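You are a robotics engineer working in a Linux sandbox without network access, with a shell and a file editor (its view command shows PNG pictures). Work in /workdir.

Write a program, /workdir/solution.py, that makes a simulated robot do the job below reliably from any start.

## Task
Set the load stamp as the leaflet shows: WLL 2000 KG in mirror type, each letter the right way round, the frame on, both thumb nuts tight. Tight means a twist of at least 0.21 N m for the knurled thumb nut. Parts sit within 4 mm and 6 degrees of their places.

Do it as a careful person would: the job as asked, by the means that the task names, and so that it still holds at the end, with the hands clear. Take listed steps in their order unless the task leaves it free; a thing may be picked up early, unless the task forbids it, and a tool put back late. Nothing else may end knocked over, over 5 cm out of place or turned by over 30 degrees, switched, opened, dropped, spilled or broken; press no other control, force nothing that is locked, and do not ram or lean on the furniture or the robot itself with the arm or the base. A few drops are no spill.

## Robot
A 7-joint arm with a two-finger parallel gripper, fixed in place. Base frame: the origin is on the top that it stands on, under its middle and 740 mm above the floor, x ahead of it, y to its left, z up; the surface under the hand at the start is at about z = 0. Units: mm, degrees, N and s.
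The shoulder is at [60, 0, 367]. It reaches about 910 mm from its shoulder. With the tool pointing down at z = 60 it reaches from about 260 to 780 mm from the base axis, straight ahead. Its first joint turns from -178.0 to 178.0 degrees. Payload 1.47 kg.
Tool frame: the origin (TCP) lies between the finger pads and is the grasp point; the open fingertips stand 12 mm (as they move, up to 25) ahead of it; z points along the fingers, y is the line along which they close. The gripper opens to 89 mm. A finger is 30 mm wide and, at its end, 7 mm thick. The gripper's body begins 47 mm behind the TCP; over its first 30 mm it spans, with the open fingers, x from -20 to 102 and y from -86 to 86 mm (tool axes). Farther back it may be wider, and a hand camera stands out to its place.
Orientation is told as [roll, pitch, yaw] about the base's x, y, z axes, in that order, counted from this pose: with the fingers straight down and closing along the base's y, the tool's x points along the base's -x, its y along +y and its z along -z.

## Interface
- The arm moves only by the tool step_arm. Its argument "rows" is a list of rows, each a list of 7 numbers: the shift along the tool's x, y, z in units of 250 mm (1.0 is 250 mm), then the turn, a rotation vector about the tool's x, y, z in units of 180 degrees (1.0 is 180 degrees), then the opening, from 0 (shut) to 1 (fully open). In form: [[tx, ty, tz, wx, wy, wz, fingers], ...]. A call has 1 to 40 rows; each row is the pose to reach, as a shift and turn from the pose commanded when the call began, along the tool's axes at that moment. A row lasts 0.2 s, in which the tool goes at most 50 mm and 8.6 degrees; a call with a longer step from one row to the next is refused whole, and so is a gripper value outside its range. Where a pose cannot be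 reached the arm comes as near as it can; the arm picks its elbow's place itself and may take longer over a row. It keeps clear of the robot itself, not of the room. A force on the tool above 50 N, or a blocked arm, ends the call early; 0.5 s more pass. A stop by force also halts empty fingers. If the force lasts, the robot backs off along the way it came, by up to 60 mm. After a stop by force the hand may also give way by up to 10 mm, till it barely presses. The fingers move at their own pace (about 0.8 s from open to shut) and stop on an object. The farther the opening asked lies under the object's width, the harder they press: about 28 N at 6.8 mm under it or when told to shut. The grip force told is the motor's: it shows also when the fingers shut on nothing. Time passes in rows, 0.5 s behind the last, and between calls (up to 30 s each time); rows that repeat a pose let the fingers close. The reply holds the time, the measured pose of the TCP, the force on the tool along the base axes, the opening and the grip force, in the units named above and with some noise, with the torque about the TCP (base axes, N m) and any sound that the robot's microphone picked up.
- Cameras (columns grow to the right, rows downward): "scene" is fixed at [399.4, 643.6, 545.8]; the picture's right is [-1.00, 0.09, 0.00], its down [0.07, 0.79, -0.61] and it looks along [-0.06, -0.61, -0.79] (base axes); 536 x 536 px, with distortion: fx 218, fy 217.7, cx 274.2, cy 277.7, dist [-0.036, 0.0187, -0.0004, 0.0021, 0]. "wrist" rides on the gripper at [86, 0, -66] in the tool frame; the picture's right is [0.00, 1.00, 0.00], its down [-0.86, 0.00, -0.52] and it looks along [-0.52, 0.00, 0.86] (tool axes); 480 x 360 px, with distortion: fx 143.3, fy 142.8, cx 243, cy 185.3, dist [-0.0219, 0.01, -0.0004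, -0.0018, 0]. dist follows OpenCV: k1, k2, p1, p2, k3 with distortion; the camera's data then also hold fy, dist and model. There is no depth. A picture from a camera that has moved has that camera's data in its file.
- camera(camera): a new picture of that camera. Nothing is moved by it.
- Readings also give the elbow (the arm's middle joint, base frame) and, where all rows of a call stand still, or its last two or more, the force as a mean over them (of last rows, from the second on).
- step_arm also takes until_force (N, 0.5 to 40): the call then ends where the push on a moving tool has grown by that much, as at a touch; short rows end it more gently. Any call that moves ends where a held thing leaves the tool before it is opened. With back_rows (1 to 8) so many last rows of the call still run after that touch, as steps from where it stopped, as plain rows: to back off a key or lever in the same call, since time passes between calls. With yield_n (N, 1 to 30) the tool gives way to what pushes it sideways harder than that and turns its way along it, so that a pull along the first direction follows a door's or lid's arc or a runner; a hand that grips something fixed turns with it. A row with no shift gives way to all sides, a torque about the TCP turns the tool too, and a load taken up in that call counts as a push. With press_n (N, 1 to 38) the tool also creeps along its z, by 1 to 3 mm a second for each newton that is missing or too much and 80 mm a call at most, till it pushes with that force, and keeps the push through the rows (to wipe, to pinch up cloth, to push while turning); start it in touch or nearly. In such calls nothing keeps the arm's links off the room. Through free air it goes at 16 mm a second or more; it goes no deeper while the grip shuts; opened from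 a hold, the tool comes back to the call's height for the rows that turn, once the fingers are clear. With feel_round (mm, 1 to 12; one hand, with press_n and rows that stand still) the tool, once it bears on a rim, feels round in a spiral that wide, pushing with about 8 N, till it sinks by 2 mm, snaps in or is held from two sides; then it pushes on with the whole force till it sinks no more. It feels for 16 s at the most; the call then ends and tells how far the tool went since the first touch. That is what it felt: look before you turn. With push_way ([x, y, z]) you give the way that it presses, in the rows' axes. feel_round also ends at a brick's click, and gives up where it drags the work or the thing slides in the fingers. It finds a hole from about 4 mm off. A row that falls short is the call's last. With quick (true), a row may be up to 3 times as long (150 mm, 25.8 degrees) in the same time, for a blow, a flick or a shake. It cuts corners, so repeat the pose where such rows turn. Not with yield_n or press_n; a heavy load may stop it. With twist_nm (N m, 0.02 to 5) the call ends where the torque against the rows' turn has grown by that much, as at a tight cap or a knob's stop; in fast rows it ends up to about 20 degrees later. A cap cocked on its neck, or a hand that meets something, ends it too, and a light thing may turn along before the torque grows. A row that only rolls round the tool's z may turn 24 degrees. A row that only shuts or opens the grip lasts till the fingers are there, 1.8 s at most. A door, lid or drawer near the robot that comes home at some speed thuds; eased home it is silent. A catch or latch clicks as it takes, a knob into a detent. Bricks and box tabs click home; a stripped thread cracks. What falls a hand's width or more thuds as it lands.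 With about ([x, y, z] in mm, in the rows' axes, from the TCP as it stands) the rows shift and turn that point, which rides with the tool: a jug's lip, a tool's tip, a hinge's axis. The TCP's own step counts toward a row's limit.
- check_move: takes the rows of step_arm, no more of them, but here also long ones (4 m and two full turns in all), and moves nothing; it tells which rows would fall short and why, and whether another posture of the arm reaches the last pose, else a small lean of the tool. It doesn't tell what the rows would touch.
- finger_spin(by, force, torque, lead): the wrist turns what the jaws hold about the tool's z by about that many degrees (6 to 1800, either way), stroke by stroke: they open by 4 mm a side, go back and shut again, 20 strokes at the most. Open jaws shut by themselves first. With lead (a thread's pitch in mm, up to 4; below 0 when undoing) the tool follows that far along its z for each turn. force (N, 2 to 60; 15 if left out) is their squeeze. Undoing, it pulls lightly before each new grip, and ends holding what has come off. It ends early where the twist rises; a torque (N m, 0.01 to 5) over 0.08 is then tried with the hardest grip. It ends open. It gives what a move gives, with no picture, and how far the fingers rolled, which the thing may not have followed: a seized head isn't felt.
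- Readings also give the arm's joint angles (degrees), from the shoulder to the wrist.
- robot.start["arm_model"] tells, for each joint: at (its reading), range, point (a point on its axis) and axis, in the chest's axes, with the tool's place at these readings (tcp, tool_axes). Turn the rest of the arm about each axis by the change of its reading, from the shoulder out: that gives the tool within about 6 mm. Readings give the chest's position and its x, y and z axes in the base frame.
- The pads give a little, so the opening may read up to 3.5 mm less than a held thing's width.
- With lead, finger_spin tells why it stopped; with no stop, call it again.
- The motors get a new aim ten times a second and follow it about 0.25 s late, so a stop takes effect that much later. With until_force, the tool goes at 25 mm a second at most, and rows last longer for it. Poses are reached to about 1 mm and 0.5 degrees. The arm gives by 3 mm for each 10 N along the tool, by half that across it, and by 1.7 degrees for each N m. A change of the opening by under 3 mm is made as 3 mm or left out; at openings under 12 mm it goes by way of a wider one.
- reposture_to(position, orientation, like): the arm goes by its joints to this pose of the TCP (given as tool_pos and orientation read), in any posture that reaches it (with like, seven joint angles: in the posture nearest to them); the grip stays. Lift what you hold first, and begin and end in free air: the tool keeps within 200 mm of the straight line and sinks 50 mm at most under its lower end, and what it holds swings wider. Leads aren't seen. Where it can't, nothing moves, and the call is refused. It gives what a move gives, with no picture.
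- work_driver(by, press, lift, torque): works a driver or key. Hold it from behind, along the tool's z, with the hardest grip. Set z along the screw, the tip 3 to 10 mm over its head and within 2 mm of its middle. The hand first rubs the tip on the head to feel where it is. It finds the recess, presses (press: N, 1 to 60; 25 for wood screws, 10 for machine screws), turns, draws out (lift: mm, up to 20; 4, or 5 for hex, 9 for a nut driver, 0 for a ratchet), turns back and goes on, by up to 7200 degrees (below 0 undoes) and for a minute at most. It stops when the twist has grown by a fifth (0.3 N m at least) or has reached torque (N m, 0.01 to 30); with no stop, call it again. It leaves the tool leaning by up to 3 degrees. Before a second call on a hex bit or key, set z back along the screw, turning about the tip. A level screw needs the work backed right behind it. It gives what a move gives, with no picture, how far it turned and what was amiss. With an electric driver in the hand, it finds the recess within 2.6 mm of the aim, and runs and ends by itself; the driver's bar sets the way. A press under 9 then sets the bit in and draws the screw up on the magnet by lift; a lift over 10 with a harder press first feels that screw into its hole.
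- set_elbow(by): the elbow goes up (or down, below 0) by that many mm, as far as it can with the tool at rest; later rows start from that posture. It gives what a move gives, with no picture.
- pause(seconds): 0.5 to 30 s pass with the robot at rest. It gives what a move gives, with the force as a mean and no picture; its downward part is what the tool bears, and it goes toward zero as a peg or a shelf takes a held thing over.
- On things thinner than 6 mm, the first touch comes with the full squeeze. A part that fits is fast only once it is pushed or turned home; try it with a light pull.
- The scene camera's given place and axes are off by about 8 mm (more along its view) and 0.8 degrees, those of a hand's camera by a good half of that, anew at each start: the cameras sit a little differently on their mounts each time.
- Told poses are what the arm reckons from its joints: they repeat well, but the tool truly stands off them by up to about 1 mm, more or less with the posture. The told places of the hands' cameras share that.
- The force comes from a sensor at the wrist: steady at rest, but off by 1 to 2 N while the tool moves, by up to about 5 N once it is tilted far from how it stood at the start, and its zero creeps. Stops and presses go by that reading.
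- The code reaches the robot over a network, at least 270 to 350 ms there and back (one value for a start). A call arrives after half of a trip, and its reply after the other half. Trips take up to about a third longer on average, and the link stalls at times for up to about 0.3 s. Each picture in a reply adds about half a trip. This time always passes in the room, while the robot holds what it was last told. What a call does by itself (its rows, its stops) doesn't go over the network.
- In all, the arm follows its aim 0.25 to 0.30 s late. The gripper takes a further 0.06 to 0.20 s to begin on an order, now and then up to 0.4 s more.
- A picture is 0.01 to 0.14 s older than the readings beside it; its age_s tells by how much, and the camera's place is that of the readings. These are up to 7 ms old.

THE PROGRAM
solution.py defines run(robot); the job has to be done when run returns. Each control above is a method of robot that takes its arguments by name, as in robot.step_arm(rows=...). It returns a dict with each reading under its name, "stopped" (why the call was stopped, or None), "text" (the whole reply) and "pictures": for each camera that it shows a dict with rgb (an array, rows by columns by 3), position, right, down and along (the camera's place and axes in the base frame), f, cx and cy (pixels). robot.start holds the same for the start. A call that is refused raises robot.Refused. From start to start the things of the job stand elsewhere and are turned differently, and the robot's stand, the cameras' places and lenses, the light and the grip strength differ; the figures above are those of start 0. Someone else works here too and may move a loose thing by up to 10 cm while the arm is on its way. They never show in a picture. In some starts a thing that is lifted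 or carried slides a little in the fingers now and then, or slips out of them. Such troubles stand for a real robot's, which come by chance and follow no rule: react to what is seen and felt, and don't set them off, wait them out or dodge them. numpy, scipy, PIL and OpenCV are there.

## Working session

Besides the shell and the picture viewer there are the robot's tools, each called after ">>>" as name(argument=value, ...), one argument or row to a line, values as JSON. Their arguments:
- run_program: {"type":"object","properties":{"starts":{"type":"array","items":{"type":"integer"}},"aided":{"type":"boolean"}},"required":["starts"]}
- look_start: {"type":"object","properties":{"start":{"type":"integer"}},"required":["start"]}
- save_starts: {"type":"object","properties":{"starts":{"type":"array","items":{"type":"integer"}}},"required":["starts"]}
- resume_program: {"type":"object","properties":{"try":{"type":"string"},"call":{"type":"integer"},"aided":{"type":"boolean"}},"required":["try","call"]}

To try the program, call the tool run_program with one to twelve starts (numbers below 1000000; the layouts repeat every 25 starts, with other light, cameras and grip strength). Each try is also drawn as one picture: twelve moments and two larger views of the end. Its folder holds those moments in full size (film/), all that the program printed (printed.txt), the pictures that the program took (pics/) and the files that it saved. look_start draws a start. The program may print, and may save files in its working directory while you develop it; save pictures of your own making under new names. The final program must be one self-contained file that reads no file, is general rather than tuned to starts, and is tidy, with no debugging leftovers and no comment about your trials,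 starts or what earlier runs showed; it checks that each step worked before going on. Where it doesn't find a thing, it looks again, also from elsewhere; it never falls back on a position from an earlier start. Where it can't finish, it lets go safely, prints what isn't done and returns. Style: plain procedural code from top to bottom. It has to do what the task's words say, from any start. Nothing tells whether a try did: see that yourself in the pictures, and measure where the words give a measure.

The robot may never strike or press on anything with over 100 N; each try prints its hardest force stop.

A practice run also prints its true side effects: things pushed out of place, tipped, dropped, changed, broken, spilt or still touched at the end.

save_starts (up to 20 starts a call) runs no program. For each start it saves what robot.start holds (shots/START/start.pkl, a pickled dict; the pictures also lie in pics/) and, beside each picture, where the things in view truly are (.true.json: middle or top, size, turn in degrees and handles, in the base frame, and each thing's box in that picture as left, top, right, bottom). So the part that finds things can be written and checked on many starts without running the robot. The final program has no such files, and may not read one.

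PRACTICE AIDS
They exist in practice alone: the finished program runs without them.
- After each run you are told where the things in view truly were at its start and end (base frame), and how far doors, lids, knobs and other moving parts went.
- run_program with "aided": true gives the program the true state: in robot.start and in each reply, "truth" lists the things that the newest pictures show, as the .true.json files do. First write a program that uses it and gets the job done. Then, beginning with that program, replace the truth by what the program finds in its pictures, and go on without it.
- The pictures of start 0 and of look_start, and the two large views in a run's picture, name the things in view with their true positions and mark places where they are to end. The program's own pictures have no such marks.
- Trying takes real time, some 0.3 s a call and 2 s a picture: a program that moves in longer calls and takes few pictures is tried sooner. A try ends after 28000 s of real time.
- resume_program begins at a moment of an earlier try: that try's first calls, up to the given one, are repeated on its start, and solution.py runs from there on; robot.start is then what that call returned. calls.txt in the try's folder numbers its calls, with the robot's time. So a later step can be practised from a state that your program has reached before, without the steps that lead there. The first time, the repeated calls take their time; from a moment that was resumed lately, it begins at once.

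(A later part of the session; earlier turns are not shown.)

```bash
cd /workdir && cat src/10_head.py src/20_arm.py src/30_look.py
```

```text
"""Sets the load stamp: WLL 2000 KG in mirror type, the frame on, both thumb nuts tight.

Units are mm, degrees and N. A pose is a 4 x 4 matrix in the base frame. A thing is a dict with its
kind and its pose. The holder's x runs along its pocket towards the W and its y along its handle.
A block's x runs along the line, its y towards the letter's head and its z from foot to face.
A nut's z runs from its hub to its knurled head. Blocks and nuts together are called parts.
"""
import functools
import itertools
from types import SimpleNamespace

import cv2
import numpy as np
from scipy.ndimage import gaussian_filter1d
from scipy.optimize import least_squares
from scipy.spatial.transform import Rotation

X, Y, Z = np.eye(3)

# The line, in the order in which the leaflet sets it, and the sizes of the parts.
LINE = ["W", "L", "L", "blank", "2", "0", "0", "0", "KG"]
WIDTH = {"W": 26, "L": 16, "blank": 12, "2": 18, "0": 19, "KG": 32, "4": 20, "T": 22}
FLANGE, FLANGE_TOP, BODY, BODY_TOP, FACE, BLANK_TOP = 30, 7, 22, 28.5, 30.5, 22
HOLDER_TOP, POCKET_FLOOR, POCKET_END, STUD_AT, STUD_TOP, STUD_WIDTH = 22.3, 15, 89, 129, 44, 8
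FRAME_WIDTH, FRAME_THICK, RAIL, FRAME_SEAT, REST_TOP = 46, 5, 11.15, 23, 21
NUT_WIDTH, NUT_HEIGHT, HUB_WIDTH, HUB_HEIGHT, NUT_PITCH, THREAD_TOP, NUT_SEAT = 28, 13, 16, 4, 1.25, 35.3, 28
TIGHT = 0.27  # N m, with a margin over the 0.21 that is asked for
BOARD_TOP = 9
GAP = 16  # how far short of its place a block is let into the pocket
KINDS = {"block": tuple(WIDTH), "nut": ("nut",)}
SYMMETRIC = ("0", "blank", "nut", "frame")
LARGE = ("board", "holder", "rest", "frame")

# The hand: its opening, and how far the fingertips stand ahead of the TCP at each opening.
WIDE, FINGER_WIDTH = 88.8, 30
TIP_AHEAD = ([0, 12, 22, 30, 46, 55, 70, WIDE], [25.0, 25.4, 25.2, 25.0, 23.6, 22.1, 18.5, 12.5])
DOWN = np.diag([-1.0, 1.0, -1.0, 1.0])

arm = SimpleNamespace()
world = SimpleNamespace()


class Trouble(Exception):
    """A step did not work out."""


# ---------------------------------------------------------------- geometry

def shift(*v):
    pose = np.eye(4)
    pose[:3, 3] = np.hstack(v)
    return pose


def turn(axis, degrees):
    pose = np.eye(4)
    pose[:3, :3] = Rotation.from_rotvec(np.asarray(axis, float) * degrees, degrees=True).as_matrix()
    return pose


def flat(x, y, yaw, z=0.0):
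    return shift(x, y, z) @ turn(Z, yaw)


def inv(pose):
    return np.linalg.inv(pose)


def at(pose):
    return pose[..., :3, 3]


def apply(pose, points):
    return np.asarray(points, float) @ np.swapaxes(pose[..., :3, :3], -1, -2) + pose[..., None, :3, 3]


def rotvec(pose):
    return Rotation.from_matrix(pose[..., :3, :3]).as_rotvec(degrees=True)


def yaw_of(pose):
    return np.degrees(np.arctan2(pose[1, 0], pose[0, 0]))


def lean_of(pose, up=Z):
    """Angle between the pose's z and the given direction."""
    return np.degrees(np.arccos(np.clip(pose[..., :3, 2] @ up, -1, 1)))


def length(v):
    return np.linalg.norm(v, axis=-1)


def unit(v):
    return v / np.maximum(length(v)[..., None], 1e-9)


def tip(opening):
    return np.interp(opening, *TIP_AHEAD)


# ---------------------------------------------------------------- what takes up room

def spans(*limits):
    """Boxes from rows of (x0, x1, y0, y1, z0, z1): their poses and half sizes."""
    limits = np.array(limits, float).reshape(-1, 3, 2)
    return np.array([shift(middle) for middle in limits.mean(2)]), np.ptp(limits, axis=2) / 2


def joined(*sets):
    return np.concatenate([s[0] for s in sets], -3), np.concatenate([s[1] for s in sets])


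def moved(pose, boxes):
    return pose[..., None, :, :] @ boxes[0], boxes[1]


def octagon(width, low, high):
    """Boxes that nearly fill an upright cylinder."""
    strip = spans((-0.462 * width, 0.462 * width, -0.191 * width, 0.191 * width, low, high))
    return joined(*[moved(turn(Z, angle), strip) for angle in (0, 45, 90, 135)])


def top_of(kind):
    return {"blank": BLANK_TOP, "nut": NUT_HEIGHT, "frame": FRAME_THICK}.get(kind, FACE)


@functools.lru_cache(None)
def shape(kind):
    """The boxes that a thing fills, in its own frame."""
    if kind in WIDTH:
        w = WIDTH[kind] / 2
        return spans((-w, w, -BODY / 2, BODY / 2, FLANGE_TOP, top_of(kind)),
                     (-w, w, -FLANGE / 2, FLANGE / 2, 0, FLANGE_TOP))
    if kind == "nut":
        return octagon(NUT_WIDTH + 2, 0, NUT_HEIGHT)
    if kind == "leaflet":
        sheet = moved(shift(0, -96, 0) @ turn(X, -25), spans((-212, 212, -3, 3, 0, 297)))
        return joined(sheet, spans((-212, 212, -30, 98, 0, 130), (-212, 212, 0, 70, 130, 210)))
    return spans(*{
        "holder": [(-150, 150, -28, 28, 0, HOLDER_TOP), (-5, 5, 28, 56, 5, 16), (-11, 11, 54, 126, 0, 22),
                   (-133, -125, -4, 4, 0, STUD_TOP), (125, 133, -4, 4, 0, STUD_TOP)],
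        "frame": [(-146, 146, -FRAME_WIDTH / 2, FRAME_WIDTH / 2, 0, FRAME_THICK)],
        "rest": [(-135, 135, -30, 30, 0, 7), (-116, -100, -30, 30, 0, REST_TOP), (100, 116, -30, 30, 0, REST_TOP)],
        "board": [(-85, 85, -120, 120, 0, BOARD_TOP), (-85, 85, 111, 120, 0, 21)],
        "table": [(-2000, 2000, -2000, 2000, -500, 0)],
        "stand": [(-139, 139, -122, 222, 70, 101), (-112, 112, -46, 46, 0, 70), (-46, 46, -112, 112, 0, 70),
                  (-92, 92, -92, 92, 0, 70), (-160, -60, 115, 215, 100, 1200), (-5, 125, -65, 65, 100, 420)],
    }[kind])


def fingers(opening):
    y, z = opening / 2, tip(opening)
    return spans((-15.5, 15.5, y, y + 8, z - 6, z), (-15.5, 15.5, -y - 8, -y, z - 6, z),
                 (-16, 16, y, y + 13, z - 40, z - 6), (-16, 16, -y - 13, -y, z - 40, z - 6))


def palm(opening):
    """The hand behind the fingers: links, body, camera, bracket and wrist."""
    y, z = opening / 2, tip(opening)
    return spans((-18, 18, -y - 22, y + 22, -60, z - 38), (-18, 18, -50 - 0.82 * y, 50 + 0.82 * y, -100, -47),
                 (-30, 30, -52, 52, -140, -47), (66, 108, -18, 18, -92, -52), (30, 80, -8, 8, -125, -70),
                 (-42, 42, -52, 52, -290, -140))


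def sort_of(kind):
    return "block" if kind in WIDTH else kind


def known(*kinds):
    return [thing for thing in world.things if thing["kind"] in kinds]


def forget(thing):
    world.things = [other for other in world.things if other is not thing]
    world.line = [block for block in world.line if block is not thing]
    world.last_seen = at(thing["pose"])


def tall_boxes():
    return joined(shape("stand"), *[moved(leaflet["pose"], shape("leaflet")) for leaflet in known("leaflet")])


def obstacles(without=(), floor=None):
    """The boxes of everything known. The table counts as high as anything on it that may be unseen."""
    things = [t for t in world.things if not any(t is other for other in without)]
    table = moved(shift(0, 0, world.unseen if floor is None else floor), shape("table"))
    return joined(table, shape("stand"), *[moved(t["pose"], shape(t["kind"])) for t in things])


def clearance(boxes, others, enough=30.0):
    """For each set of boxes, its least gap to the other boxes, by separating axes."""
    poses, halves = boxes[0].reshape(-1, len(boxes[1]), 4, 4), boxes[1]
    middles = np.einsum("bji,nabj->nabi", others[0][:, :3, :3], at(poses)[:, :, None] - at(others[0]))
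    rough = length(np.maximum(abs(middles) - others[1], 0)) - length(halves)[:, None]
    n, a, b = np.nonzero(rough < enough)
    if not len(n):
        return np.full(len(poses), enough)
    own = np.swapaxes(others[0][b, :3, :3], 1, 2) @ poses[n, a, :3, :3]
    edges = np.swapaxes(own, 1, 2)
    crossed = np.cross(np.eye(3)[None, :, None], edges[:, None]).reshape(-1, 9, 3)
    axes = np.concatenate([np.broadcast_to(np.eye(3), edges.shape), edges, unit(crossed)], 1)
    gaps = (abs(axes @ middles[n, a, b, :, None]) - abs(axes) @ others[1][b, :, None]
            - abs(axes @ own) @ halves[a, :, None])[..., 0]
    gaps[:, 6:][length(crossed) < 1e-4] = -np.inf
    least = np.full(len(poses), enough)
    np.minimum.at(least, n, gaps.max(1))
    return least


def hidden(points, eyes, boxes):
    """Whether the boxes stand between each point and the eye that looks at it."""
    back, half = inv(boxes[0]), boxes[1][:, None] - 0.1
    starts = apply(back, np.reshape(points, (-1, 3)))
    ways = apply(back, np.broadcast_to(eyes, np.shape(points)).reshape(-1, 3)) - starts + 1e-9
    one, other = (-half - starts) / ways, (half - starts) / ways
    enter, leave = np.minimum(one, other).max(2), np.maximum(one, other).min(2)
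    return (np.maximum(enter, 0) < np.minimum(leave, 1)).any(0).reshape(np.shape(points)[:-1])

# ---------------------------------------------------------------- the arm's joints

def learn_arm(robot):
    start, model = robot.start, robot.start["arm_model"]
    chest = shift(start["chest position"])
    chest[:3, :3] = np.transpose(start["chest axes"])
    arm.robot, arm.held, arm.opening, arm.failed = robot, None, WIDE, []
    arm.zero, arm.limits = np.array(model["at"]), np.array(model["range"])
    arm.axes = unit(np.array(model["axis"]) @ chest[:3, :3].T)
    arm.points = apply(chest, model["point"])
    arm.tool = chest @ shift(model["tcp"])
    arm.tool[:3, :3] = Rotation.from_matrix(chest[:3, :3] @ np.transpose(model["tool_axes"])).as_matrix()
    note(start, True)


def forward(joints):
    """For rows of joint angles: the tool's poses, the joints' axes and points on them."""
    angles = np.radians(joints - arm.zero)[..., None, None]
    rot, pos = np.tile(np.eye(3), (len(joints), 1, 1)), np.zeros((len(joints), 3))
    axes, points = [], []
    for j in range(7):
        cross = np.cross(np.eye(3), arm.axes[j])
        axes.append(rot @ arm.axes[j])
        points.append(rot @ arm.points[j] + pos)
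        rot = rot @ (np.eye(3) + np.sin(angles[:, j]) * cross + (1 - np.cos(angles[:, j])) * (cross @ cross))
        pos = points[-1] - rot @ arm.points[j]
    poses = np.tile(np.eye(4), (len(joints), 1, 1))
    poses[:, :3, :3], poses[:, :3, 3] = rot, pos
    return poses @ arm.tool, np.stack(axes, 1), np.stack(points, 1)


def solve_joints(goals, joints, rounds=30, settle=0.0):
    """Works rows of joint angles towards the goals; also tells which rows got there."""
    low, high = arm.limits[:, 0] + 7, arm.limits[:, 1] - 7
    low[3] = 36
    joints = np.clip(joints, low, high)
    for k in range(rounds + 1):
        poses, axes, points = forward(joints)
        miss = np.hstack([(at(goals) - at(poses)) / 300, np.radians(rotvec(goals @ inv(poses)))])
        if k == rounds:
            return joints, length(miss) < 0.002
        jac = np.concatenate([np.cross(axes, at(poses)[:, None] - points) / 300, axes], 2)
        wish = -np.radians(joints) * [0, 0, 1, 0, 0.1, 0, 0.1] * (settle if k < rounds - 8 else 0)
        miss = miss * np.minimum(1, 0.5 / (length(miss)[:, None] + 1e-9)) - np.einsum("nj,njk->nk", wish, jac)
        jac = jac * np.where((joints <= low) | (joints >= high), 0.2, 1)[..., None]
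        step = np.linalg.solve(np.swapaxes(jac, 1, 2) @ jac + 2e-4 * np.eye(6), miss[..., None])
        step = (jac @ step)[..., 0] + wish
        joints = np.clip(joints + np.degrees(np.clip(step, -0.5, 0.5)), low, high)


def limb(start, way, reach, radius):
    side = unit(np.cross(way, [0.02, 0.01, 1]))
    poses = np.tile(np.eye(4), (len(start), 1, 1, 1))
    poses[:, 0, :3] = np.stack([side, np.cross(way, side), way, start + way * reach / 2], 2)
    return poses, np.array([[radius, radius, reach / 2]])


def arm_room(joints, others):
    """How far the wrist, forearm and elbow keep from the other boxes in each posture."""
    _, axes, points = forward(joints)
    forearm = limb(points[:, 4] + 42 * axes[:, 4], -axes[:, 4], 380, 50)
    elbow = limb(points[:, 3] - 90 * axes[:, 3], axes[:, 3], 180, 70)
    return clearance(joined(forearm, elbow), others)


def postures(goals, others):
    """The easiest clear posture for each tool pose, and its awkwardness (infinite if there is none)."""
    goals = np.array(goals).reshape(-1, 4, 4)
    if not len(goals):
        return np.zeros((0, 7)), np.zeros(0)
    wrists = at(goals) - 200 * goals[:, :3, 2] - arm.points[0]
    seeds = np.array([[0, 20, 0, 120, 0, 30, 0], [-40, 30, 50, 130, -60, 40, 0], [40, 30, -50, 130, 60, 40, 0],
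                      [0, 20, 0, 140, 0, -40, 0], [0, 30, 0, 130, 100, 50, 0], [0, 30, 0, 130, -100, 50, 0]], float)
    joints = np.repeat(seeds[None], len(goals), 0)
    joints[..., 0] += np.degrees(np.arctan2(wrists[:, 1], wrists[:, 0]))[:, None]
    joints, goals = joints.reshape(-1, 7), np.repeat(goals, len(seeds), 0)
    rest = inv(forward(joints)[0]) @ goals
    joints[:, 6] = np.degrees(np.arctan2(rest[:, 1, 0] - rest[:, 0, 1], rest[:, 0, 0] + rest[:, 1, 1]))
    joints, good = solve_joints(goals, joints, settle=0.2)
    cost = (joints / [1e3, 1e3, 50, 1e3, 90, 1e3, 250]) ** 2
    cost = cost.sum(1) + np.clip(2 - abs(joints[..., None] - arm.limits).min((1, 2)) / 10, 0, 2)
    cost += np.clip(3 - joints[:, 3] / 20, 0, 2) + sum(3 * (abs(joints - bad).max(1) < 25) for bad in arm.failed)
    good[good] = arm_room(joints[good], others) > 8
    cost = np.where(good, cost, np.inf).reshape(-1, len(seeds))
    return joints.reshape(-1, len(seeds), 7)[np.arange(len(cost)), cost.argmin(1)], cost.min(1)


# ---------------------------------------------------------------- moving

def note(reply, anew=False):
    """Takes in the readings of a reply, and keeps the pose that is commanded in step with them."""
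    arm.reply = reply
    arm.joints = np.array(reply["joint angles"], float)
    arm.pose = shift(reply["tool_pos"])
    arm.pose[:3, :3] = Rotation.from_euler("xyz", reply["orientation"], degrees=True).as_matrix()
    arm.pose = arm.pose @ DOWN
    arm.force = np.array(reply.get("mean force", reply["wrist_force"]), float)
    if anew:
        arm.aim = arm.pose.copy()
    if arm.held:
        arm.held["pose"] = arm.pose @ inv(arm.hold)
    return reply


def check_hold():
    if arm.held and abs(arm.reply["opening"] - arm.width) > 4:
        raise Trouble(f"the {arm.held['kind']} has slipped in the fingers")


def rows_to(poses, pace, spin=8.0):
    """Rows that lead through the poses in steps of at most pace mm and spin degrees."""
    rows, last = [], arm.aim
    for pose in poses:
        way, swing = at(pose) - at(last), rotvec(pose @ inv(last))
        count = int(max(1, np.ceil(length(way) / pace), np.ceil(length(swing) / spin)))
        for part in np.arange(1, count + 1) / count:
            step = turn(swing, part) @ last
            step[:3, 3] = at(last) + part * way
            step = inv(arm.aim) @ step
            rows.append([*(at(step) / 250).tolist(), *(rotvec(step) / 180).tolist(), arm.opening / WIDE])
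        last = pose
    return rows


def move(*poses, pace=30.0, spin=8.0, rest=0, **how):
    """Moves the tool in straight lines through the poses; tells whether a touch or twist, if asked for, ended it."""
    rows = rows_to(poses, pace, spin)
    if len(rows) + rest > 40:
        rows = rows_to(poses, pace * len(rows) / (39 - rest - len(poses)), 8.0)
    reply = arm.robot.step_arm(rows=rows + rows[-1:] * rest, **how)
    arm.aim = poses[-1].copy()
    miss = length(at(arm.aim) - reply["tool_pos"])
    note(reply, bool(reply["stopped"]) or miss > 1.4)
    check_hold()
    if (reply["stopped"] and not how) or (miss > 6 and not reply["stopped"] and "press_n" not in how):
        raise Trouble(f"a move ended early ({reply['stopped']})")
    return bool(reply["stopped"])


def touch(goal, force, expected, pace=2.0):
    """Moves slowly towards a pose till something resists, and tries again if that is farther off than expected."""
    for _ in range(2):
        if not move(goal, pace=pace, until_force=force) or length(at(goal) - at(arm.pose)) < expected:
            break
    return length(at(goal) - at(arm.pose))


def grip(opening):
    arm.opening = float(np.clip(opening, 0, WIDE))
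    move(arm.aim, rest=2)
    return arm.reply["opening"]


def load_boxes():
    """The hand and what it holds, in the tool's frame."""
    width = arm.reply["opening"]
    boxes = joined(fingers(width), palm(width))
    return joined(boxes, moved(inv(arm.hold), shape(arm.held["kind"]))) if arm.held else boxes


def way_is_clear(stations, others, margin):
    """Whether the joints can run straight through these postures with room to spare."""
    joints = np.vstack([np.linspace(a, b, int(abs(b - a).max() / 2.5) + 2) for a, b in zip(stations, stations[1:])])
    poses = forward(joints)[0]
    room = np.minimum(clearance(moved(poses, load_boxes()), others), arm_room(joints, others))
    from_ends = np.minimum(abs(joints - joints[0]).max(1) / 2 + room[0], abs(joints - joints[-1]).max(1) / 2 + room[-1])
    return bool(room[-1] > 0 and (room >= np.minimum(margin, from_ends - 3)).all())


def hops(first, last):
    """Splits a run of the joints into pieces along which the tool keeps near a straight line."""
    path = at(forward(np.linspace(first, last, 9))[0])
    bulge = length(path - np.linspace(path[0], path[-1], 9)).max()
    if bulge < 130 and path[:, 2].min() > min(path[0, 2], path[-1, 2]) - 30 and abs(last - first).max() < 170:
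        return [last]
    return hops(first, (first + last) / 2) + hops((first + last) / 2, last)


def way_to(joints):
    """The postures along the lowest clear way to the given one; None if there is no such way."""
    others = obstacles([arm.held])
    for margin, tuck, rise in itertools.product((22, 6), (0, 0.35, 0.7, 1), (0, 40, 100, 180, 280)):
        ends = np.array([arm.joints, joints])
        if rise:
            ends = solve_joints(shift(0, 0, rise) @ forward(ends)[0], ends, 12)[0]
        tucked = ends + tuck * ([0, -15, 0, 115, 0, 80, 0] - ends) * [0, 1, 1, 1, 1, 1, 0]
        stations = [arm.joints, ends[0], tucked[0], tucked[1], ends[1], joints]
        stations = [a for a, b in zip(stations, stations[1:]) if abs(a - b).max() > 0.01] + [joints]
        if len(stations) == 1 or way_is_clear(stations, others, margin):
            return [stop for a, b in zip(stations, stations[1:]) for stop in hops(a, b)] or [joints]
    return None


def swing_to(pose, joints, halvings=3):
    """Takes the arm by its joints to a pose, in shorter hops if a long one is refused; tells whether it got there."""
    angles = Rotation.from_matrix((pose @ DOWN)[:3, :3]).as_euler("xyz", degrees=True)
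    try:
        note(arm.robot.reposture_to(position=at(pose).tolist(), orientation=angles.tolist(), like=joints.tolist()), True)
    except arm.robot.Refused:
        half = (arm.joints + joints) / 2
        return halvings and swing_to(forward(half[None])[0][0], half, halvings - 1) and swing_to(pose, joints, halvings - 1)
    check_hold()
    if arm.reply["stopped"] or length(at(arm.pose) - at(pose)) > 8:
        arm.failed.append(joints)
        raise Trouble(f"a move ended early ({arm.reply['stopped']})")
    return True


def try_travel(goal, joints):
    """Takes the tool through free air to a pose, in a posture like the given one; tells whether it got there."""
    (joints,), (reached,) = solve_joints(goal[None], joints[None], 15)
    stops = way_to(joints) if reached else None
    if stops and all(swing_to(goal if stop is stops[-1] else forward(stop[None])[0][0], stop) for stop in stops):
        return True
    arm.failed.append(joints)
    return False


def travel(goal, joints=None):
    """Takes the tool through free air to a pose, in a posture like the given one if possible."""
    for attempt in range(3):
        if attempt or joints is None:
            joints = postures(goal, obstacles([arm.held]))[0][0]
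        if try_travel(goal, joints):
            return
    raise Trouble("no clear way leads to a pose")

# ---------------------------------------------------------------- taking pictures

def view_of(shot):
    """A picture with its lens and the camera's pose as the robot tells it."""
    told = shift(shot["position"])
    told[:3, :3] = Rotation.from_matrix(np.transpose([shot["right"], shot["down"], shot["along"]])).as_matrix()
    lens = np.array([shot["f"], shot["fy"], shot["cx"], shot["cy"], *shot["dist"]])
    return SimpleNamespace(told=told, lens=lens, rgb=np.asarray(shot["rgb"], np.float32))


def eye_of(view):
    return at(view.told @ world.mount)


def project(view, points):
    """The pixels of the points, and which of them lie in the picture and clear of the hand."""
    camera = view.told @ world.mount
    x, y, z = np.moveaxis((points - at(camera)) @ camera[:3, :3], -1, 0)
    fx, fy, cx, cy, k1, k2, p1, p2, k3 = view.lens
    x, y = x / np.maximum(z, 1), y / np.maximum(z, 1)
    r = np.minimum(x * x + y * y, 6)
    bend = 1 + r * (k1 + r * (k2 + r * k3))
    u = cx + fx * (x * bend + 2 * p1 * x * y + p2 * (r + 2 * x * x))
    v = cy + fy * (y * bend + 2 * p2 * x * y + p1 * (r + 2 * y * y))
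    seen = (z > 1) & (u > 3) & (u < view.rgb.shape[1] - 4) & (v > 3)
    return np.stack([u, v], -1), seen & ((y < 0.07) | ((y < 0.45) & (abs(x) < view.gap)))


def sample(image, pixels):
    grid = np.float32(pixels).reshape(-1, pixels.shape[-2], 2)
    values = cv2.remap(image, grid, None, cv2.INTER_LINEAR, borderMode=cv2.BORDER_REPLICATE)
    return values.reshape(pixels.shape[:-1] + image.shape[2:])


def snap():
    view = view_of(arm.robot.camera(camera="wrist")["pictures"]["wrist"])
    view.gap = (arm.reply["opening"] / 2 - 3) / 135
    return view


def look(point, eye, yaws=range(0, 360, 30)):
    """A list with a picture of the point from the eye, or from as near to it as the hand can get, if it can."""
    point, eye, others = np.array(point, float), np.array(eye, float), obstacles([arm.held])
    if hidden(point, eye, tall_boxes()):
        return []
    across = unit(np.cross(eye - arm.points[0], Z))
    poses, costs = [], []
    for far, lean, yaw in itertools.product((1, 1.25, 1.6), (0, 20, 40, -20), yaws):
        camera = turn(across, lean) @ turn(Z, yaw) @ DOWN @ world.lens_in_hand
        camera[:3, 3] = point + far * (eye - point)
        x, y, z = apply(inv(camera), [point])[0]
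        if abs(x) < 1.1 * z and -0.95 * z < y < -0.1 * z:
            poses.append(camera @ inv(world.lens_in_hand))
            costs.append(6 * (far - 1) + abs(lean) / 30 + (x / z) ** 2 + 4 * (y / z + 0.5) ** 2)
    poses, costs = np.reshape(poses, (-1, 4, 4)), np.array(costs)
    clear = clearance(moved(poses, load_boxes()), others) > 10
    joints, awkward = postures(poses[clear], others)
    costs = costs[clear] + awkward + length(joints - arm.joints) / 150
    for best in np.argsort(costs)[:3]:
        if costs[best] < np.inf and try_travel(poses[clear][best], joints[best]):
            return [snap()]
    return []


def look_down(place, spots, height, **how):
    """Pictures from a height above the table, straight down on spots that are given in the place's frame."""
    points = apply(place, [(x, y, 0) for x, y in spots])
    return [view for point in points for view in look(point, [*point[:2], height], **how)]


def look_round(point):
    """Close pictures of a point from three sides, which are others each time."""
    world.rounds += 1
    outward = np.degrees(np.arctan2(*(point - arm.points[0])[1::-1])) + 20 * (world.rounds % 3 - 1)
    parts, views = obstacles(known(*LARGE), -9), []
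    for angle, out, up in ((60, 60, 115), (180, 60, 115), (300, 60, 115), (135, 115, 130), (225, 115, 130), (0, 60, 115),
                           (90, 100, 150), (270, 100, 150), (180, 140, 160), (0, 120, 150), (0, 0, 130)):
        eye = point + at(turn(Z, outward + angle) @ shift(out, 0, up))
        if len(views) < 3 and not hidden(point, eye, parts):
            views += look(point, eye)
    return views
```

```bash
cd /workdir && cat src/40_large.py src/45_edges.py src/50_small.py
```

```text
# ---------------------------------------------------------------- finding the large things

# Colours as log(green / red) and log(blue / red), counted from the colour of the table.
COLOURS = {"wood": (0, 0), "grey": (0.12, 0.37), "green": (0.56, 0.55), "red": (-0.38, -0.34), "paper": (0.12, 0.22)}
TOP_COLOUR = {"frame": "green", "holder": "grey", "board": "grey"}

# What each large thing shows from above: patches (colour, weight, x0, x1, y0, y1), later ones on top.
PATCHES = {
    "frame": [("green", -1, -165, 165, -40, 40), ("green", 1.5, -146, 146, -23, 23), ("green", -1, -90, 90, -12, 12)],
    "holder": [("grey", -1, -165, 165, -45, 45), ("grey", 1, -149, 149, -27, 27), ("red", 6, -8, 8, 60, 122)],
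    "stamp": [("green", -1, -165, 165, -40, 40), ("green", 1.5, -146, 146, -23, 23), ("green", -1, -90, 90, -12, 12),
              ("red", 6, -8, 8, 60, 122)],
    "board": [("grey", -1, -103, 103, -138, 130), ("grey", 0.4, -85, 85, -120, 111)],
    "leaflet": [("paper", -1, -235, 235, -121, -76), ("paper", 1, -210, 210, -96, -70)],
}


def chroma(rgb):
    logs = np.log(rgb + 4)
    return logs[..., 1:] - logs[..., :1]


def mosaic(views, middle, half, cell, cue=lambda rgb: rgb):
    """The views, or a cue in them, laid onto a level plane: its points, their values and which were seen."""
    ticks = np.arange(-half, half + cell / 2, cell, dtype=float)
    points = middle + np.dstack([*np.meshgrid(ticks, ticks), np.zeros((len(ticks),) * 2)])
    total, weights = 0, 1e-12
    for view in views:
        pixels, seen = project(view, points)
        blocked = np.uint8(hidden(points[::4, ::4], eye_of(view), tall_boxes()))
        seen &= cv2.resize(cv2.dilate(blocked, None), seen.shape) == 0
        weight = seen * (abs(unit(points - eye_of(view))[..., 2]) ** 3 * 300 / eye_of(view)[2]) ** 3
        total, weights = total + np.atleast_3d(sample(cue(view.rgb), pixels)) * weight[..., None], weights + weight
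    return points, np.float32(total / weights[..., None]), weights > 1e-3


def likeness(rgb, colour):
    """How nearly each pixel has the colour, from 0 (like the table or unlike) to 1."""
    tint, wanted = chroma(rgb) - world.wood, np.array(COLOURS[colour])
    part = np.clip(tint @ wanted / (wanted @ wanted), 0, 1.5)
    return np.clip(2 * part - 0.5, 0, 1) * np.clip(2 - length(tint - part[..., None] * wanted) / 0.09, 0, 1)


def match_patches(kind, views, around, half, height, yaws=range(0, 360, 3), cell=4):
    """The pose at which the thing's patches fit the views best, and the share of a perfect fit."""
    points, rgb, seen = mosaic(views, np.array([*around[:2], height]), half + 260, cell)
    maps = {colour: np.float32(likeness(rgb, colour) * seen) for colour, *_ in PATCHES[kind]}
    ticks = np.arange(-260, 261, cell)
    best = (-np.inf, None)
    for yaw in yaws:
        x, y = np.moveaxis(np.dstack(np.meshgrid(ticks, ticks)) @ turn(Z, yaw)[:2, :2], -1, 0)
        kernels = {colour: np.zeros(x.shape, np.float32) for colour in maps}
        for colour, weight, x0, x1, y0, y1 in PATCHES[kind]:
            kernels[colour][(x > x0) & (x < x1) & (y > y0) & (y < y1)] = weight
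        fit = sum(cv2.matchTemplate(maps[colour], kernels[colour], cv2.TM_CCORR) for colour in maps)
        share = fit.max() / sum(kernel.clip(0).sum() for kernel in kernels.values())
        if share > best[0]:
            place = points[tuple(np.add(np.unravel_index(fit.argmax(), fit.shape), len(ticks) // 2))]
            best = (share, flat(*place[:2], yaw))
    return best[1], best[0]


# ---------------------------------------------------------------- fitting edges

# The outlines of the raised letters, as they look on the blocks.
GLYPHS = {
    "W": [[(-11.2, 9.1), (-5.2, -9), (-4.2, -9), (0, 2.6), (4.2, -9), (5.2, -9), (11.2, 9.1), (8, 9.1), (4.7, -0.8),
           (1.2, 9.1), (-1.2, 9.1), (-4.7, -0.8), (-8, 9.1)]],
    "L": [[(6.1, 9.2), (2, 9.2), (2, -5.5), (-6.1, -5.5), (-6.1, -9.1), (6.1, -9.1)]],
    "2": [[(6.4, 7.2), (0.6, 9.2), (-3.6, 7.6), (-5.7, 3.9), (-5.2, 0.9), (-0.7, -5.3), (-7, -5.3), (-7, -9.1),
           (7.2, -9.1), (0.8, -1.4), (-1.4, 2.3), (-0.9, 4.4), (1.6, 5.4), (6.4, 2.7)]],
    "0": [[(0, 9.2), (-3.8, 8), (-6.5, 4.9), (-7.7, 0), (-6.5, -4.9), (-3.8, -8), (0, -9.2), (3.8, -8), (6.5, -4.9),
           (7.7, 0), (6.5, 4.9), (3.8, 8)],
          [(0, 5.4), (2.3, 4), (3, 0), (2.3, -4), (0, -5.4), (-2.3, -4), (-3, 0), (-2.3, 4)]],
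    "KG": [[(14.2, 9), (10.9, 9), (10.9, 2.8), (5.9, 9), (1.8, 9), (8.2, 0.3), (0.3, -9), (4.6, -9), (10.9, -2.1),
            (10.9, -9), (14.2, -9)],
           [(-8.8, 9.2), (-13.9, 7.5), (-13.9, 3.9), (-8.9, 5.6), (-5.6, 4.8), (-3.4, 2.2), (-3.4, -2.4), (-6.2, -5.2),
            (-10.8, -5.3), (-10.8, -2.8), (-8, -2.8), (-8, 0.5), (-14.2, 0.5), (-14.2, -7.4), (-8.2, -9.2), (-3.8, -7.9),
            (-1.2, -5), (0.1, 0), (-1.2, 4.9), (-3.8, 7.8)]],
    "4": [[(-6, 9.3), (-6, 0), (-8.4, 0), (-8.4, -3.6), (-6, -3.6), (-6, -9.3), (-1.1, -9.3), (-1.1, -3.6), (8.3, -3.6),
           (8.3, -1.6), (-3.4, 9.3)], [(-1.1, 2.6), (1.4, 0), (-1.1, 0)]],
    "T": [[(-9.2, 9.3), (-9.2, 5.6), (-2.2, 5.6), (-2.2, -9.2), (2.2, -9.2), (2.2, 5.6), (9.2, 5.6), (9.2, 9.3)]],
}


def oblong(half_x, half_y, z):
    return [(-half_x, -half_y, z), (half_x, -half_y, z), (half_x, half_y, z), (-half_x, half_y, z), (-half_x, -half_y, z)]


def circle(x, radius, z):
    return [(x + radius * np.cos(a), radius * np.sin(a), z) for a in np.linspace(0, 2 * np.pi, 17)]


def dotted(lines, spacing):
    """Evenly spread points along the lines, and for each the stretch of line that it stands for."""
    points, ways = [], []
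    for line in lines:
        for a, b in zip(np.array(line[:-1], float), np.array(line[1:], float)):
            count = max(1, round(length(b - a) / spacing))
            points += [a + (b - a) * (k + 0.5) / count for k in range(count)]
            ways += [(b - a) / count] * count
    return np.array(points), np.array(ways)


@functools.lru_cache(None)
def outline(kind):
    """The edges of a thing. Those round a coloured top face run anticlockwise."""
    if kind == "frame":
        window = oblong(89.75, FRAME_WIDTH / 2 - RAIL, FRAME_THICK)[::-1]
        holes = [circle(x, 4.45, FRAME_THICK)[::-1] for x in (-STUD_AT, STUD_AT)]
        return dotted([oblong(146, FRAME_WIDTH / 2, FRAME_THICK), window, *holes], 5)
    if kind == "holder":
        return dotted([oblong(149.2, 27, HOLDER_TOP)], 5)
    if kind == "board":
        return dotted([[(-85, 105, BOARD_TOP), (-85, -120, BOARD_TOP), (85, -120, BOARD_TOP), (85, 105, BOARD_TOP)]], 6)
    if kind == "nut":
        rims = [(NUT_WIDTH, NUT_HEIGHT), (NUT_WIDTH, HUB_HEIGHT), (HUB_WIDTH, HUB_HEIGHT), (HUB_WIDTH, 0)]
        return dotted([circle(0, width / 2, z) for width, z in [*rims, (STUD_WIDTH, 0), (STUD_WIDTH, NUT_HEIGHT)]], 3)
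    w, top = WIDTH[kind] / 2, min(top_of(kind), BODY_TOP)
    side = np.array([(-FLANGE / 2, 0), (FLANGE / 2, 0), (FLANGE / 2, FLANGE_TOP), (BODY / 2, FLANGE_TOP), (BODY / 2, top),
                     (-BODY / 2, top), (-BODY / 2, FLANGE_TOP), (-FLANGE / 2, FLANGE_TOP), (-FLANGE / 2, 0)])
    lines = [[(x, y, z) for y, z in side] for x in (-w, w)] + [[(-w, y, z), (w, y, z)] for y, z in side[:-1]]
    lines += [[(x, -BODY / 2, FLANGE_TOP), (x, BODY / 2, FLANGE_TOP)] for x in (-w, w)]
    letters = [[(x, y, FACE) for x, y in [*ring, ring[0]]] for ring in GLYPHS.get(kind, [])]
    return dotted(lines + letters, 3)


@functools.lru_cache(None)
def solid(kind):
    """The boxes by which a part hides its own edges."""
    if kind == "nut":
        return joined(octagon(NUT_WIDTH, HUB_HEIGHT, NUT_HEIGHT), octagon(HUB_WIDTH, 0, NUT_HEIGHT))
    w, top = WIDTH[kind] / 2, min(top_of(kind), BODY_TOP)
    return spans((-w, w, -BODY / 2, BODY / 2, 0, top), (-w, w, -FLANGE / 2, FLANGE / 2, 0, FLANGE_TOP))


def find_edges(view, thing, reach, others):
    """Seeks the thing's edges within reach pixels: which were found, their pixels and their normals."""
    points, ways = outline(thing["kind"])
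    points, ways = apply(thing["pose"], points), unit(ways) @ thing["pose"][:3, :3].T
    colour, sight = TOP_COLOUR.get(thing["kind"]), eye_of(view) - points
    pixels, seen = project(view, points)
    own = others if colour else joined(others, moved(thing["pose"], solid(thing["kind"])))
    seen &= ~hidden(points, eye_of(view), own) & (length(sight) < 400) & (unit(sight)[:, 2] > 0.4)
    if colour and reach < 4:
        seen &= (np.cross(ways, thing["pose"][:3, 2]) * unit(sight)).sum(1) < 0.15 * (thing["kind"] == "frame")
    if not seen.any():
        return np.zeros(0, int), pixels[:0], pixels[:0]
    which, pixels = np.flatnonzero(seen), pixels[seen]
    along = unit(project(view, points[seen] + 0.2 * ways[seen])[0] - pixels)
    normals, steps = along[:, ::-1] * [1, -1], np.arange(-reach - 3, reach + 3.1, 0.25)
    across = pixels[:, None] + steps[:, None] * normals[:, None]
    profile = np.mean([sample(view.rgb, across + k * along[:, None]) for k in (-1, 0, 1)], 0)
    if colour and reach >= 4:
        cue = likeness(profile, colour) if colour == "green" else chroma(profile) @ unit(np.array(COLOURS[colour]))
        slope = 4 * gaussian_filter1d(cue, 4, axis=1, order=1)
    else:
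        slope = 4 * gaussian_filter1d(profile, 3, axis=1, order=1) / (gaussian_filter1d(profile, 12, axis=1) + 10)
        slope = length(slope - 0.6 * slope.mean(2, keepdims=True))
    peaks = (slope >= np.roll(slope, 1, 1)) & (slope > np.roll(slope, -1, 1)) & (abs(steps) <= reach)
    best, rows = (slope * peaks * np.exp(-0.5 * (steps / reach) ** 2)).argmax(1), np.arange(len(which))
    before, top, after = (slope[rows, best + k] for k in (-1, 0, 1))
    offset = steps[best] + 0.125 * (before - after) / np.minimum(before - 2 * top + after, -1e-9)
    good = peaks[rows, best] & (top > 0.025)
    return which[good], (pixels + offset[:, None] * normals)[good], normals[good]


def nudged(pose, change, axes):
    """The pose, shifted along and turned about the given axes through its own origin."""
    pivot = shift(at(pose)) @ axes
    return pivot @ shift(change[:3]) @ turn(change[3:], 1) @ inv(pivot) @ pose


def fit_edges(things, views, reaches, give=(9, 9, 0, 0, 0, 5), axes=np.eye(4), calibrate=False):
    """Moves the things, and the camera's mount if asked, onto their edges; tells how many edges agree."""
    models = [outline(thing["kind"])[0] for thing in things]
    gives = np.array([*[give] * len(things), np.multiply([8, 8, 12, 1, 1, 1], calibrate)], float)
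    for reach in reaches:
        others, poses, mount = obstacles(things, 0), [thing["pose"] for thing in things], world.mount
        found = [(view, k, *find_edges(view, thing, reach, others)) for view in views for k, thing in enumerate(things)]

        def misses(amounts):
            changes = np.zeros(gives.shape)
            changes[gives > 0] = amounts * gives[gives > 0]
            world.mount = mount @ nudged(np.eye(4), changes[-1], np.eye(4))
            for thing, pose, change in zip(things, poses, changes):
                thing["pose"] = nudged(pose, change, axes)
            points = [apply(thing["pose"], model) for thing, model in zip(things, models)]
            return np.hstack([*[((project(view, points[k][which])[0] - pixels) * normals).sum(1)
                                for view, k, which, pixels, normals in found], 0.5 * amounts])

        free = int((gives > 0).sum())
        result = least_squares(misses, np.zeros(free), loss="cauchy", f_scale=max(0.35, reach / 6), max_nfev=15)
        left = misses(result.x)[:-free]
    return int((abs(left) < 0.7).sum())


# ---------------------------------------------------------------- finding blocks and nuts

PATCH, PATCH_CELL = 75, 0.75


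def goldness(rgb):
    """How far each pixel has the colour of a block's foot or letter, from 0 to 1."""
    smooth = cv2.GaussianBlur(rgb, (0, 0), 0.9)
    tint, light = chroma(smooth) - world.wood, smooth[..., 0] / np.median(rgb[:rgb.shape[0] // 2, :, 0])
    gold = np.clip((tint @ [1, -0.38] - 0.04) / 0.05, 0, 1) * np.clip(1.5 - tint[..., 1] / 0.1, 0, 1)
    return np.float32(gold * np.clip(3 * light - 0.6, 0, 1))


def darkness(rgb):
    green = cv2.GaussianBlur(rgb[..., 1], (0, 0), 0.9)
    return np.float32(np.clip(2.5 * np.log((cv2.medianBlur(np.uint8(green), 51) + 4.0) / (green + 4)) - 0.5, 0, 1))


def edge_maps(rgb, cell):
    """For eight directions, how clearly an edge runs that way at each cell, from -1 to 1."""
    logs = np.log(rgb + 10)
    along_y, along_x = np.gradient(logs - 0.6 * logs.mean(2, keepdims=True), cell, axis=(0, 1))
    slopes = np.array([length(along_y * np.cos(a) - along_x * np.sin(a)) for a in np.arange(8) * np.pi / 8])
    slopes = slopes / (slopes.max(0) + 0.025)
    return slopes - np.roll(slopes, 4, 0)


def roundness(edges, radius):
    """How clearly a circle with a radius of so many cells runs round each cell."""
    steps = [np.int32(np.round([-radius * np.cos(a), radius * np.sin(a)])) for a in np.arange(16) * np.pi / 8]
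    return np.mean([np.roll(edges[k % 8], step, (0, 1)) for k, step in enumerate(steps)], 0)


def likely_spots(views, middle, half, cell=2):
    """Places round a point, at about its height, that may hold a part: (strength, 'block' or 'nut', point)."""
    points, maps, seen = mosaic(views, middle, half, cell, lambda rgb: np.dstack([goldness(rgb), darkness(rgb)]))
    gold, dark = np.moveaxis(cv2.GaussianBlur(maps * seen[..., None], (0, 0), 8 / cell), -1, 0)
    edges = edge_maps(mosaic(views, middle, half, cell)[1], cell)
    nut = 0.8 * roundness(edges, NUT_WIDTH / 2 / cell) + 0.4 * roundness(edges, STUD_WIDTH / 2 / cell) - gold - 0.2
    block = np.minimum(gold * 4, 1) * np.minimum(0.3 + dark * 4, 1) + gold / 2
    spots = []
    for sort, strength, mass in (("block", block, gold * (dark + gold)), ("nut", nut, nut.clip(0) ** 4)):
        peaks = (strength == cv2.dilate(np.float64(strength), np.ones((11, 11)))) & (strength > 0.1) & seen
        for value, point in zip(strength[peaks], points[peaks]):
            for _ in range(3):
                near = length(points - point) < 22
                point = np.average(points[near], 0, mass[near] + 1e-9)
            spots.append((float(value), sort, point))
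    return sorted(spots, key=lambda spot: -spot[0])


@functools.lru_cache(None)
def gold_faces(kind):
    """Points on a block's foot and letter, and their normals times the area that each stands for."""
    if kind == "nut":
        return np.zeros((2, 0, 3))
    half, points, normals = np.array([WIDTH[kind], FLANGE, FLANGE_TOP]) / 2, [], []
    for axis, sign in itertools.product(range(3), (-1, 1)):
        counts = np.where(np.arange(3) == axis, 1, np.round(half / 2.2)).astype(int)
        ticks = [[sign] if k == axis else (np.arange(n) + 0.5) / n * 2 - 1 for k, n in enumerate(counts)]
        face = [half * p + half * Z for p in itertools.product(*ticks)]
        points += face
        normals += [np.eye(3)[axis] * sign * 4 * half.prod() / half[axis] / len(face)] * len(face)
    for x, y in itertools.product(np.arange(-15, 15.1, 2.0), np.arange(-8, 8.1, 2.0)):
        if sum(cv2.pointPolygonTest(np.float32(ring), (x, y), False) > 0 for ring in GLYPHS.get(kind, [])) % 2:
            points.append((x, y, FACE))
            normals.append(4 * Z)
    return np.array(points), np.array(normals)


def clue_maps(view, middle):
    """The view laid flat round a point, as a stack of maps: edges in eight directions, then gold."""
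    _, maps, seen = mosaic([view], middle, PATCH, PATCH_CELL, lambda rgb: np.dstack([rgb, goldness(rgb)]))
    edges = edge_maps(cv2.GaussianBlur(maps[..., :3], (0, 0), 1.1), PATCH_CELL)
    stack = np.concatenate([edges - 0.2, 0.45 * (maps[None, ..., 3] - 0.3)])
    return np.float32(stack * cv2.erode(np.uint8(seen), np.ones((7, 7)))), eye_of(view), middle


def agreement(kind, poses, clues, shifts=np.zeros((1, 2))):
    """How well a part agrees with the views at each of the poses, moved by each of the level shifts."""
    (edges, ways), (faces, normals) = outline(kind), gold_faces(kind)
    model, total = np.vstack([edges, faces]), np.zeros((len(poses), len(shifts)))
    points = apply(poses, model)
    for stack, eye, middle in clues:
        own_eyes, size = apply(inv(poses), [eye]), stack.shape[1]
        scale = (eye[2] - middle[2]) / (eye[2] - points[..., 2:])
        flats = eye[:2] + (points[..., :2] - eye[:2]) * scale
        ends = apply(poses, edges + ways)
        runs = eye[:2] + (ends[..., :2] - eye[:2]) * (eye[2] - middle[2]) / (eye[2] - ends[..., 2:]) - flats[:, :len(edges)]
        layers = np.round(np.arctan2(runs[..., 1], runs[..., 0]) / np.pi * 8) % 8
        layers = np.hstack([layers, np.full((len(poses), len(faces)), 8)])
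        weights = np.hstack([length(runs), (unit(own_eyes - faces) * normals).sum(2)])
        which, k = np.nonzero((weights > 0.3) & ~hidden(np.broadcast_to(model, points.shape), own_eyes, solid(kind)))
        cells = np.clip((flats[which, k] - middle[:2] + PATCH) / PATCH_CELL, 0, size - 1) + layers[which, k, None] * [0, size]
        pixels = np.float32(cells[:, None]) + np.float32(scale[which, k, None] / PATCH_CELL) * np.float32(shifts)
        values = sample(stack.reshape(-1, size), pixels)
        total += np.float32((which == np.arange(len(poses))[:, None]) * weights[which, k]) @ values
    return total / len(clues)


def ground_at(point):
    """The height of the large thing, or the table, on which something at this point would rest."""
    ground = 0
    for thing in known("board", "holder", "rest", "frame"):
        poses, halves = moved(thing["pose"], shape(thing["kind"]))
        under = (abs(apply(inv(poses), [point])[:, 0]) < halves)[:, :2].all(1) & (halves[:, :2].max(1) > 10)
        in_pocket = thing is world.holder and (abs(apply(inv(thing["pose"]), [point])[0, :2]) < (POCKET_END, 9)).all()
        ground = max([ground, POCKET_FLOOR] if in_pocket else [ground, *(at(poses)[:, 2] + halves[:, 2])[under]])
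    return ground


def corners(kind):
    poses, halves = solid(kind)
    return apply(poses, halves[:, None] * list(itertools.product((-1, 1), repeat=3))).reshape(-1, 3)


def rested(kind, attitude, point, ground):
    """A part in this attitude with its middle over the point and its lowest corner on the ground."""
    middle = apply(attitude, [(0, 0, top_of(kind) / 2)])[0]
    return shift(point[:2] - middle[:2], ground - apply(attitude, corners(kind))[:, 2].min()) @ attitude


def lies(kind):
    """The attitudes in which a part rests on a level top: on its foot, its side, its front and its head."""
    if kind == "nut":
        return [np.eye(4), turn(Y, 90), turn(X, 180)]
    slant = np.degrees(np.arctan2((FLANGE - BODY) / 2, min(top_of(kind), BODY_TOP) - FLANGE_TOP))
    return [np.eye(4), turn(Y, 90), turn(X, 90 + slant), turn(X, 180)]


def attitudes(kind, point, leans):
    """The ways in which a part can rest near the point, either level or leaning on a step: (attitude, ground)."""
    near, wide = ({ground_at(point + far * way) for way in (0, X, -X, Y, -Y)} for far in (14, 32))
    if not leans:
        return list(itertools.product(lies(kind), near))
    tilts = [turn(turn(Z, way)[:3, 0], 22) for way in range(0, 360, 45)] + [turn(X, 45), turn(Y, 45)]
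    return [(tilt @ lie, ground) for tilt in tilts for lie in lies(kind) for ground in near if ground < max(wide)]


def best_first(parts):
    return sorted(parts, key=lambda part: -part["score"])


def guesses(kinds, point, leans, clues):
    """Rough poses of parts near the point, the likeliest first."""
    ticks, found = np.arange(-14, 15, 2), []
    shifts = np.array([s for s in itertools.product(ticks, ticks) if length(s) < 15.5])
    posts = np.array([shift(point + [*s, 0]) for s in shifts])[:, None], np.ones((1, 3))
    room = clearance(posts, obstacles(known(*LARGE), -9))
    shifts = shifts[room >= min(3, room.max())]
    for kind in kinds:
        for attitude, ground in attitudes(kind, point, leans):
            pose = rested(kind, attitude, np.zeros(2), ground)
            poses = np.array([flat(*point[:2], yaw) for yaw in range(0, 360, 10)]) @ pose
            scores = agreement(kind, poses, clues, shifts)
            best, moved_by = np.unravel_index(scores.argmax(), scores.shape)
            found.append({"kind": kind, "pose": shift(shifts[moved_by], 0) @ poses[best], "score": scores.max()})
    return best_first(found)


def refined(starts, leans, views, clues):
    """The parts fitted to their edges, either way round, the best first."""
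    parts = [dict(start, pose=start["pose"] @ turn(Z, half_turn)) for start in starts
             for half_turn in ([0] if start["kind"] in SYMMETRIC else [0, 180])]
    for part in parts:
        fit_edges([part], views, (3, 2, 1.5) if leans else (3, 1.5), (5, 5, 3 * leans, 8 * leans, 8 * leans, 8))
        part["score"] = agreement(part["kind"], part["pose"][None], clues)[0, 0] * (0.93 if leans else 1)
    return best_first(parts)


def is_leaning(part):
    return min(abs(lean_of(part["pose"]) - lean_of(lie)) for lie in lies(part["kind"])) > 6


def read_part(views, point, kinds):
    """The part that the views show near the point, with its kind, its pose and how well it agrees."""
    clues = [clue_maps(view, point) for view in views]
    level = refined(guesses(kinds, point, False, clues)[:8], False, views, clues)
    leaning = refined(level[:1] + guesses(kinds, point, True, clues)[:10], True, views, clues)
    return best_first([*level, *filter(is_leaning, leaning)])[0]
```

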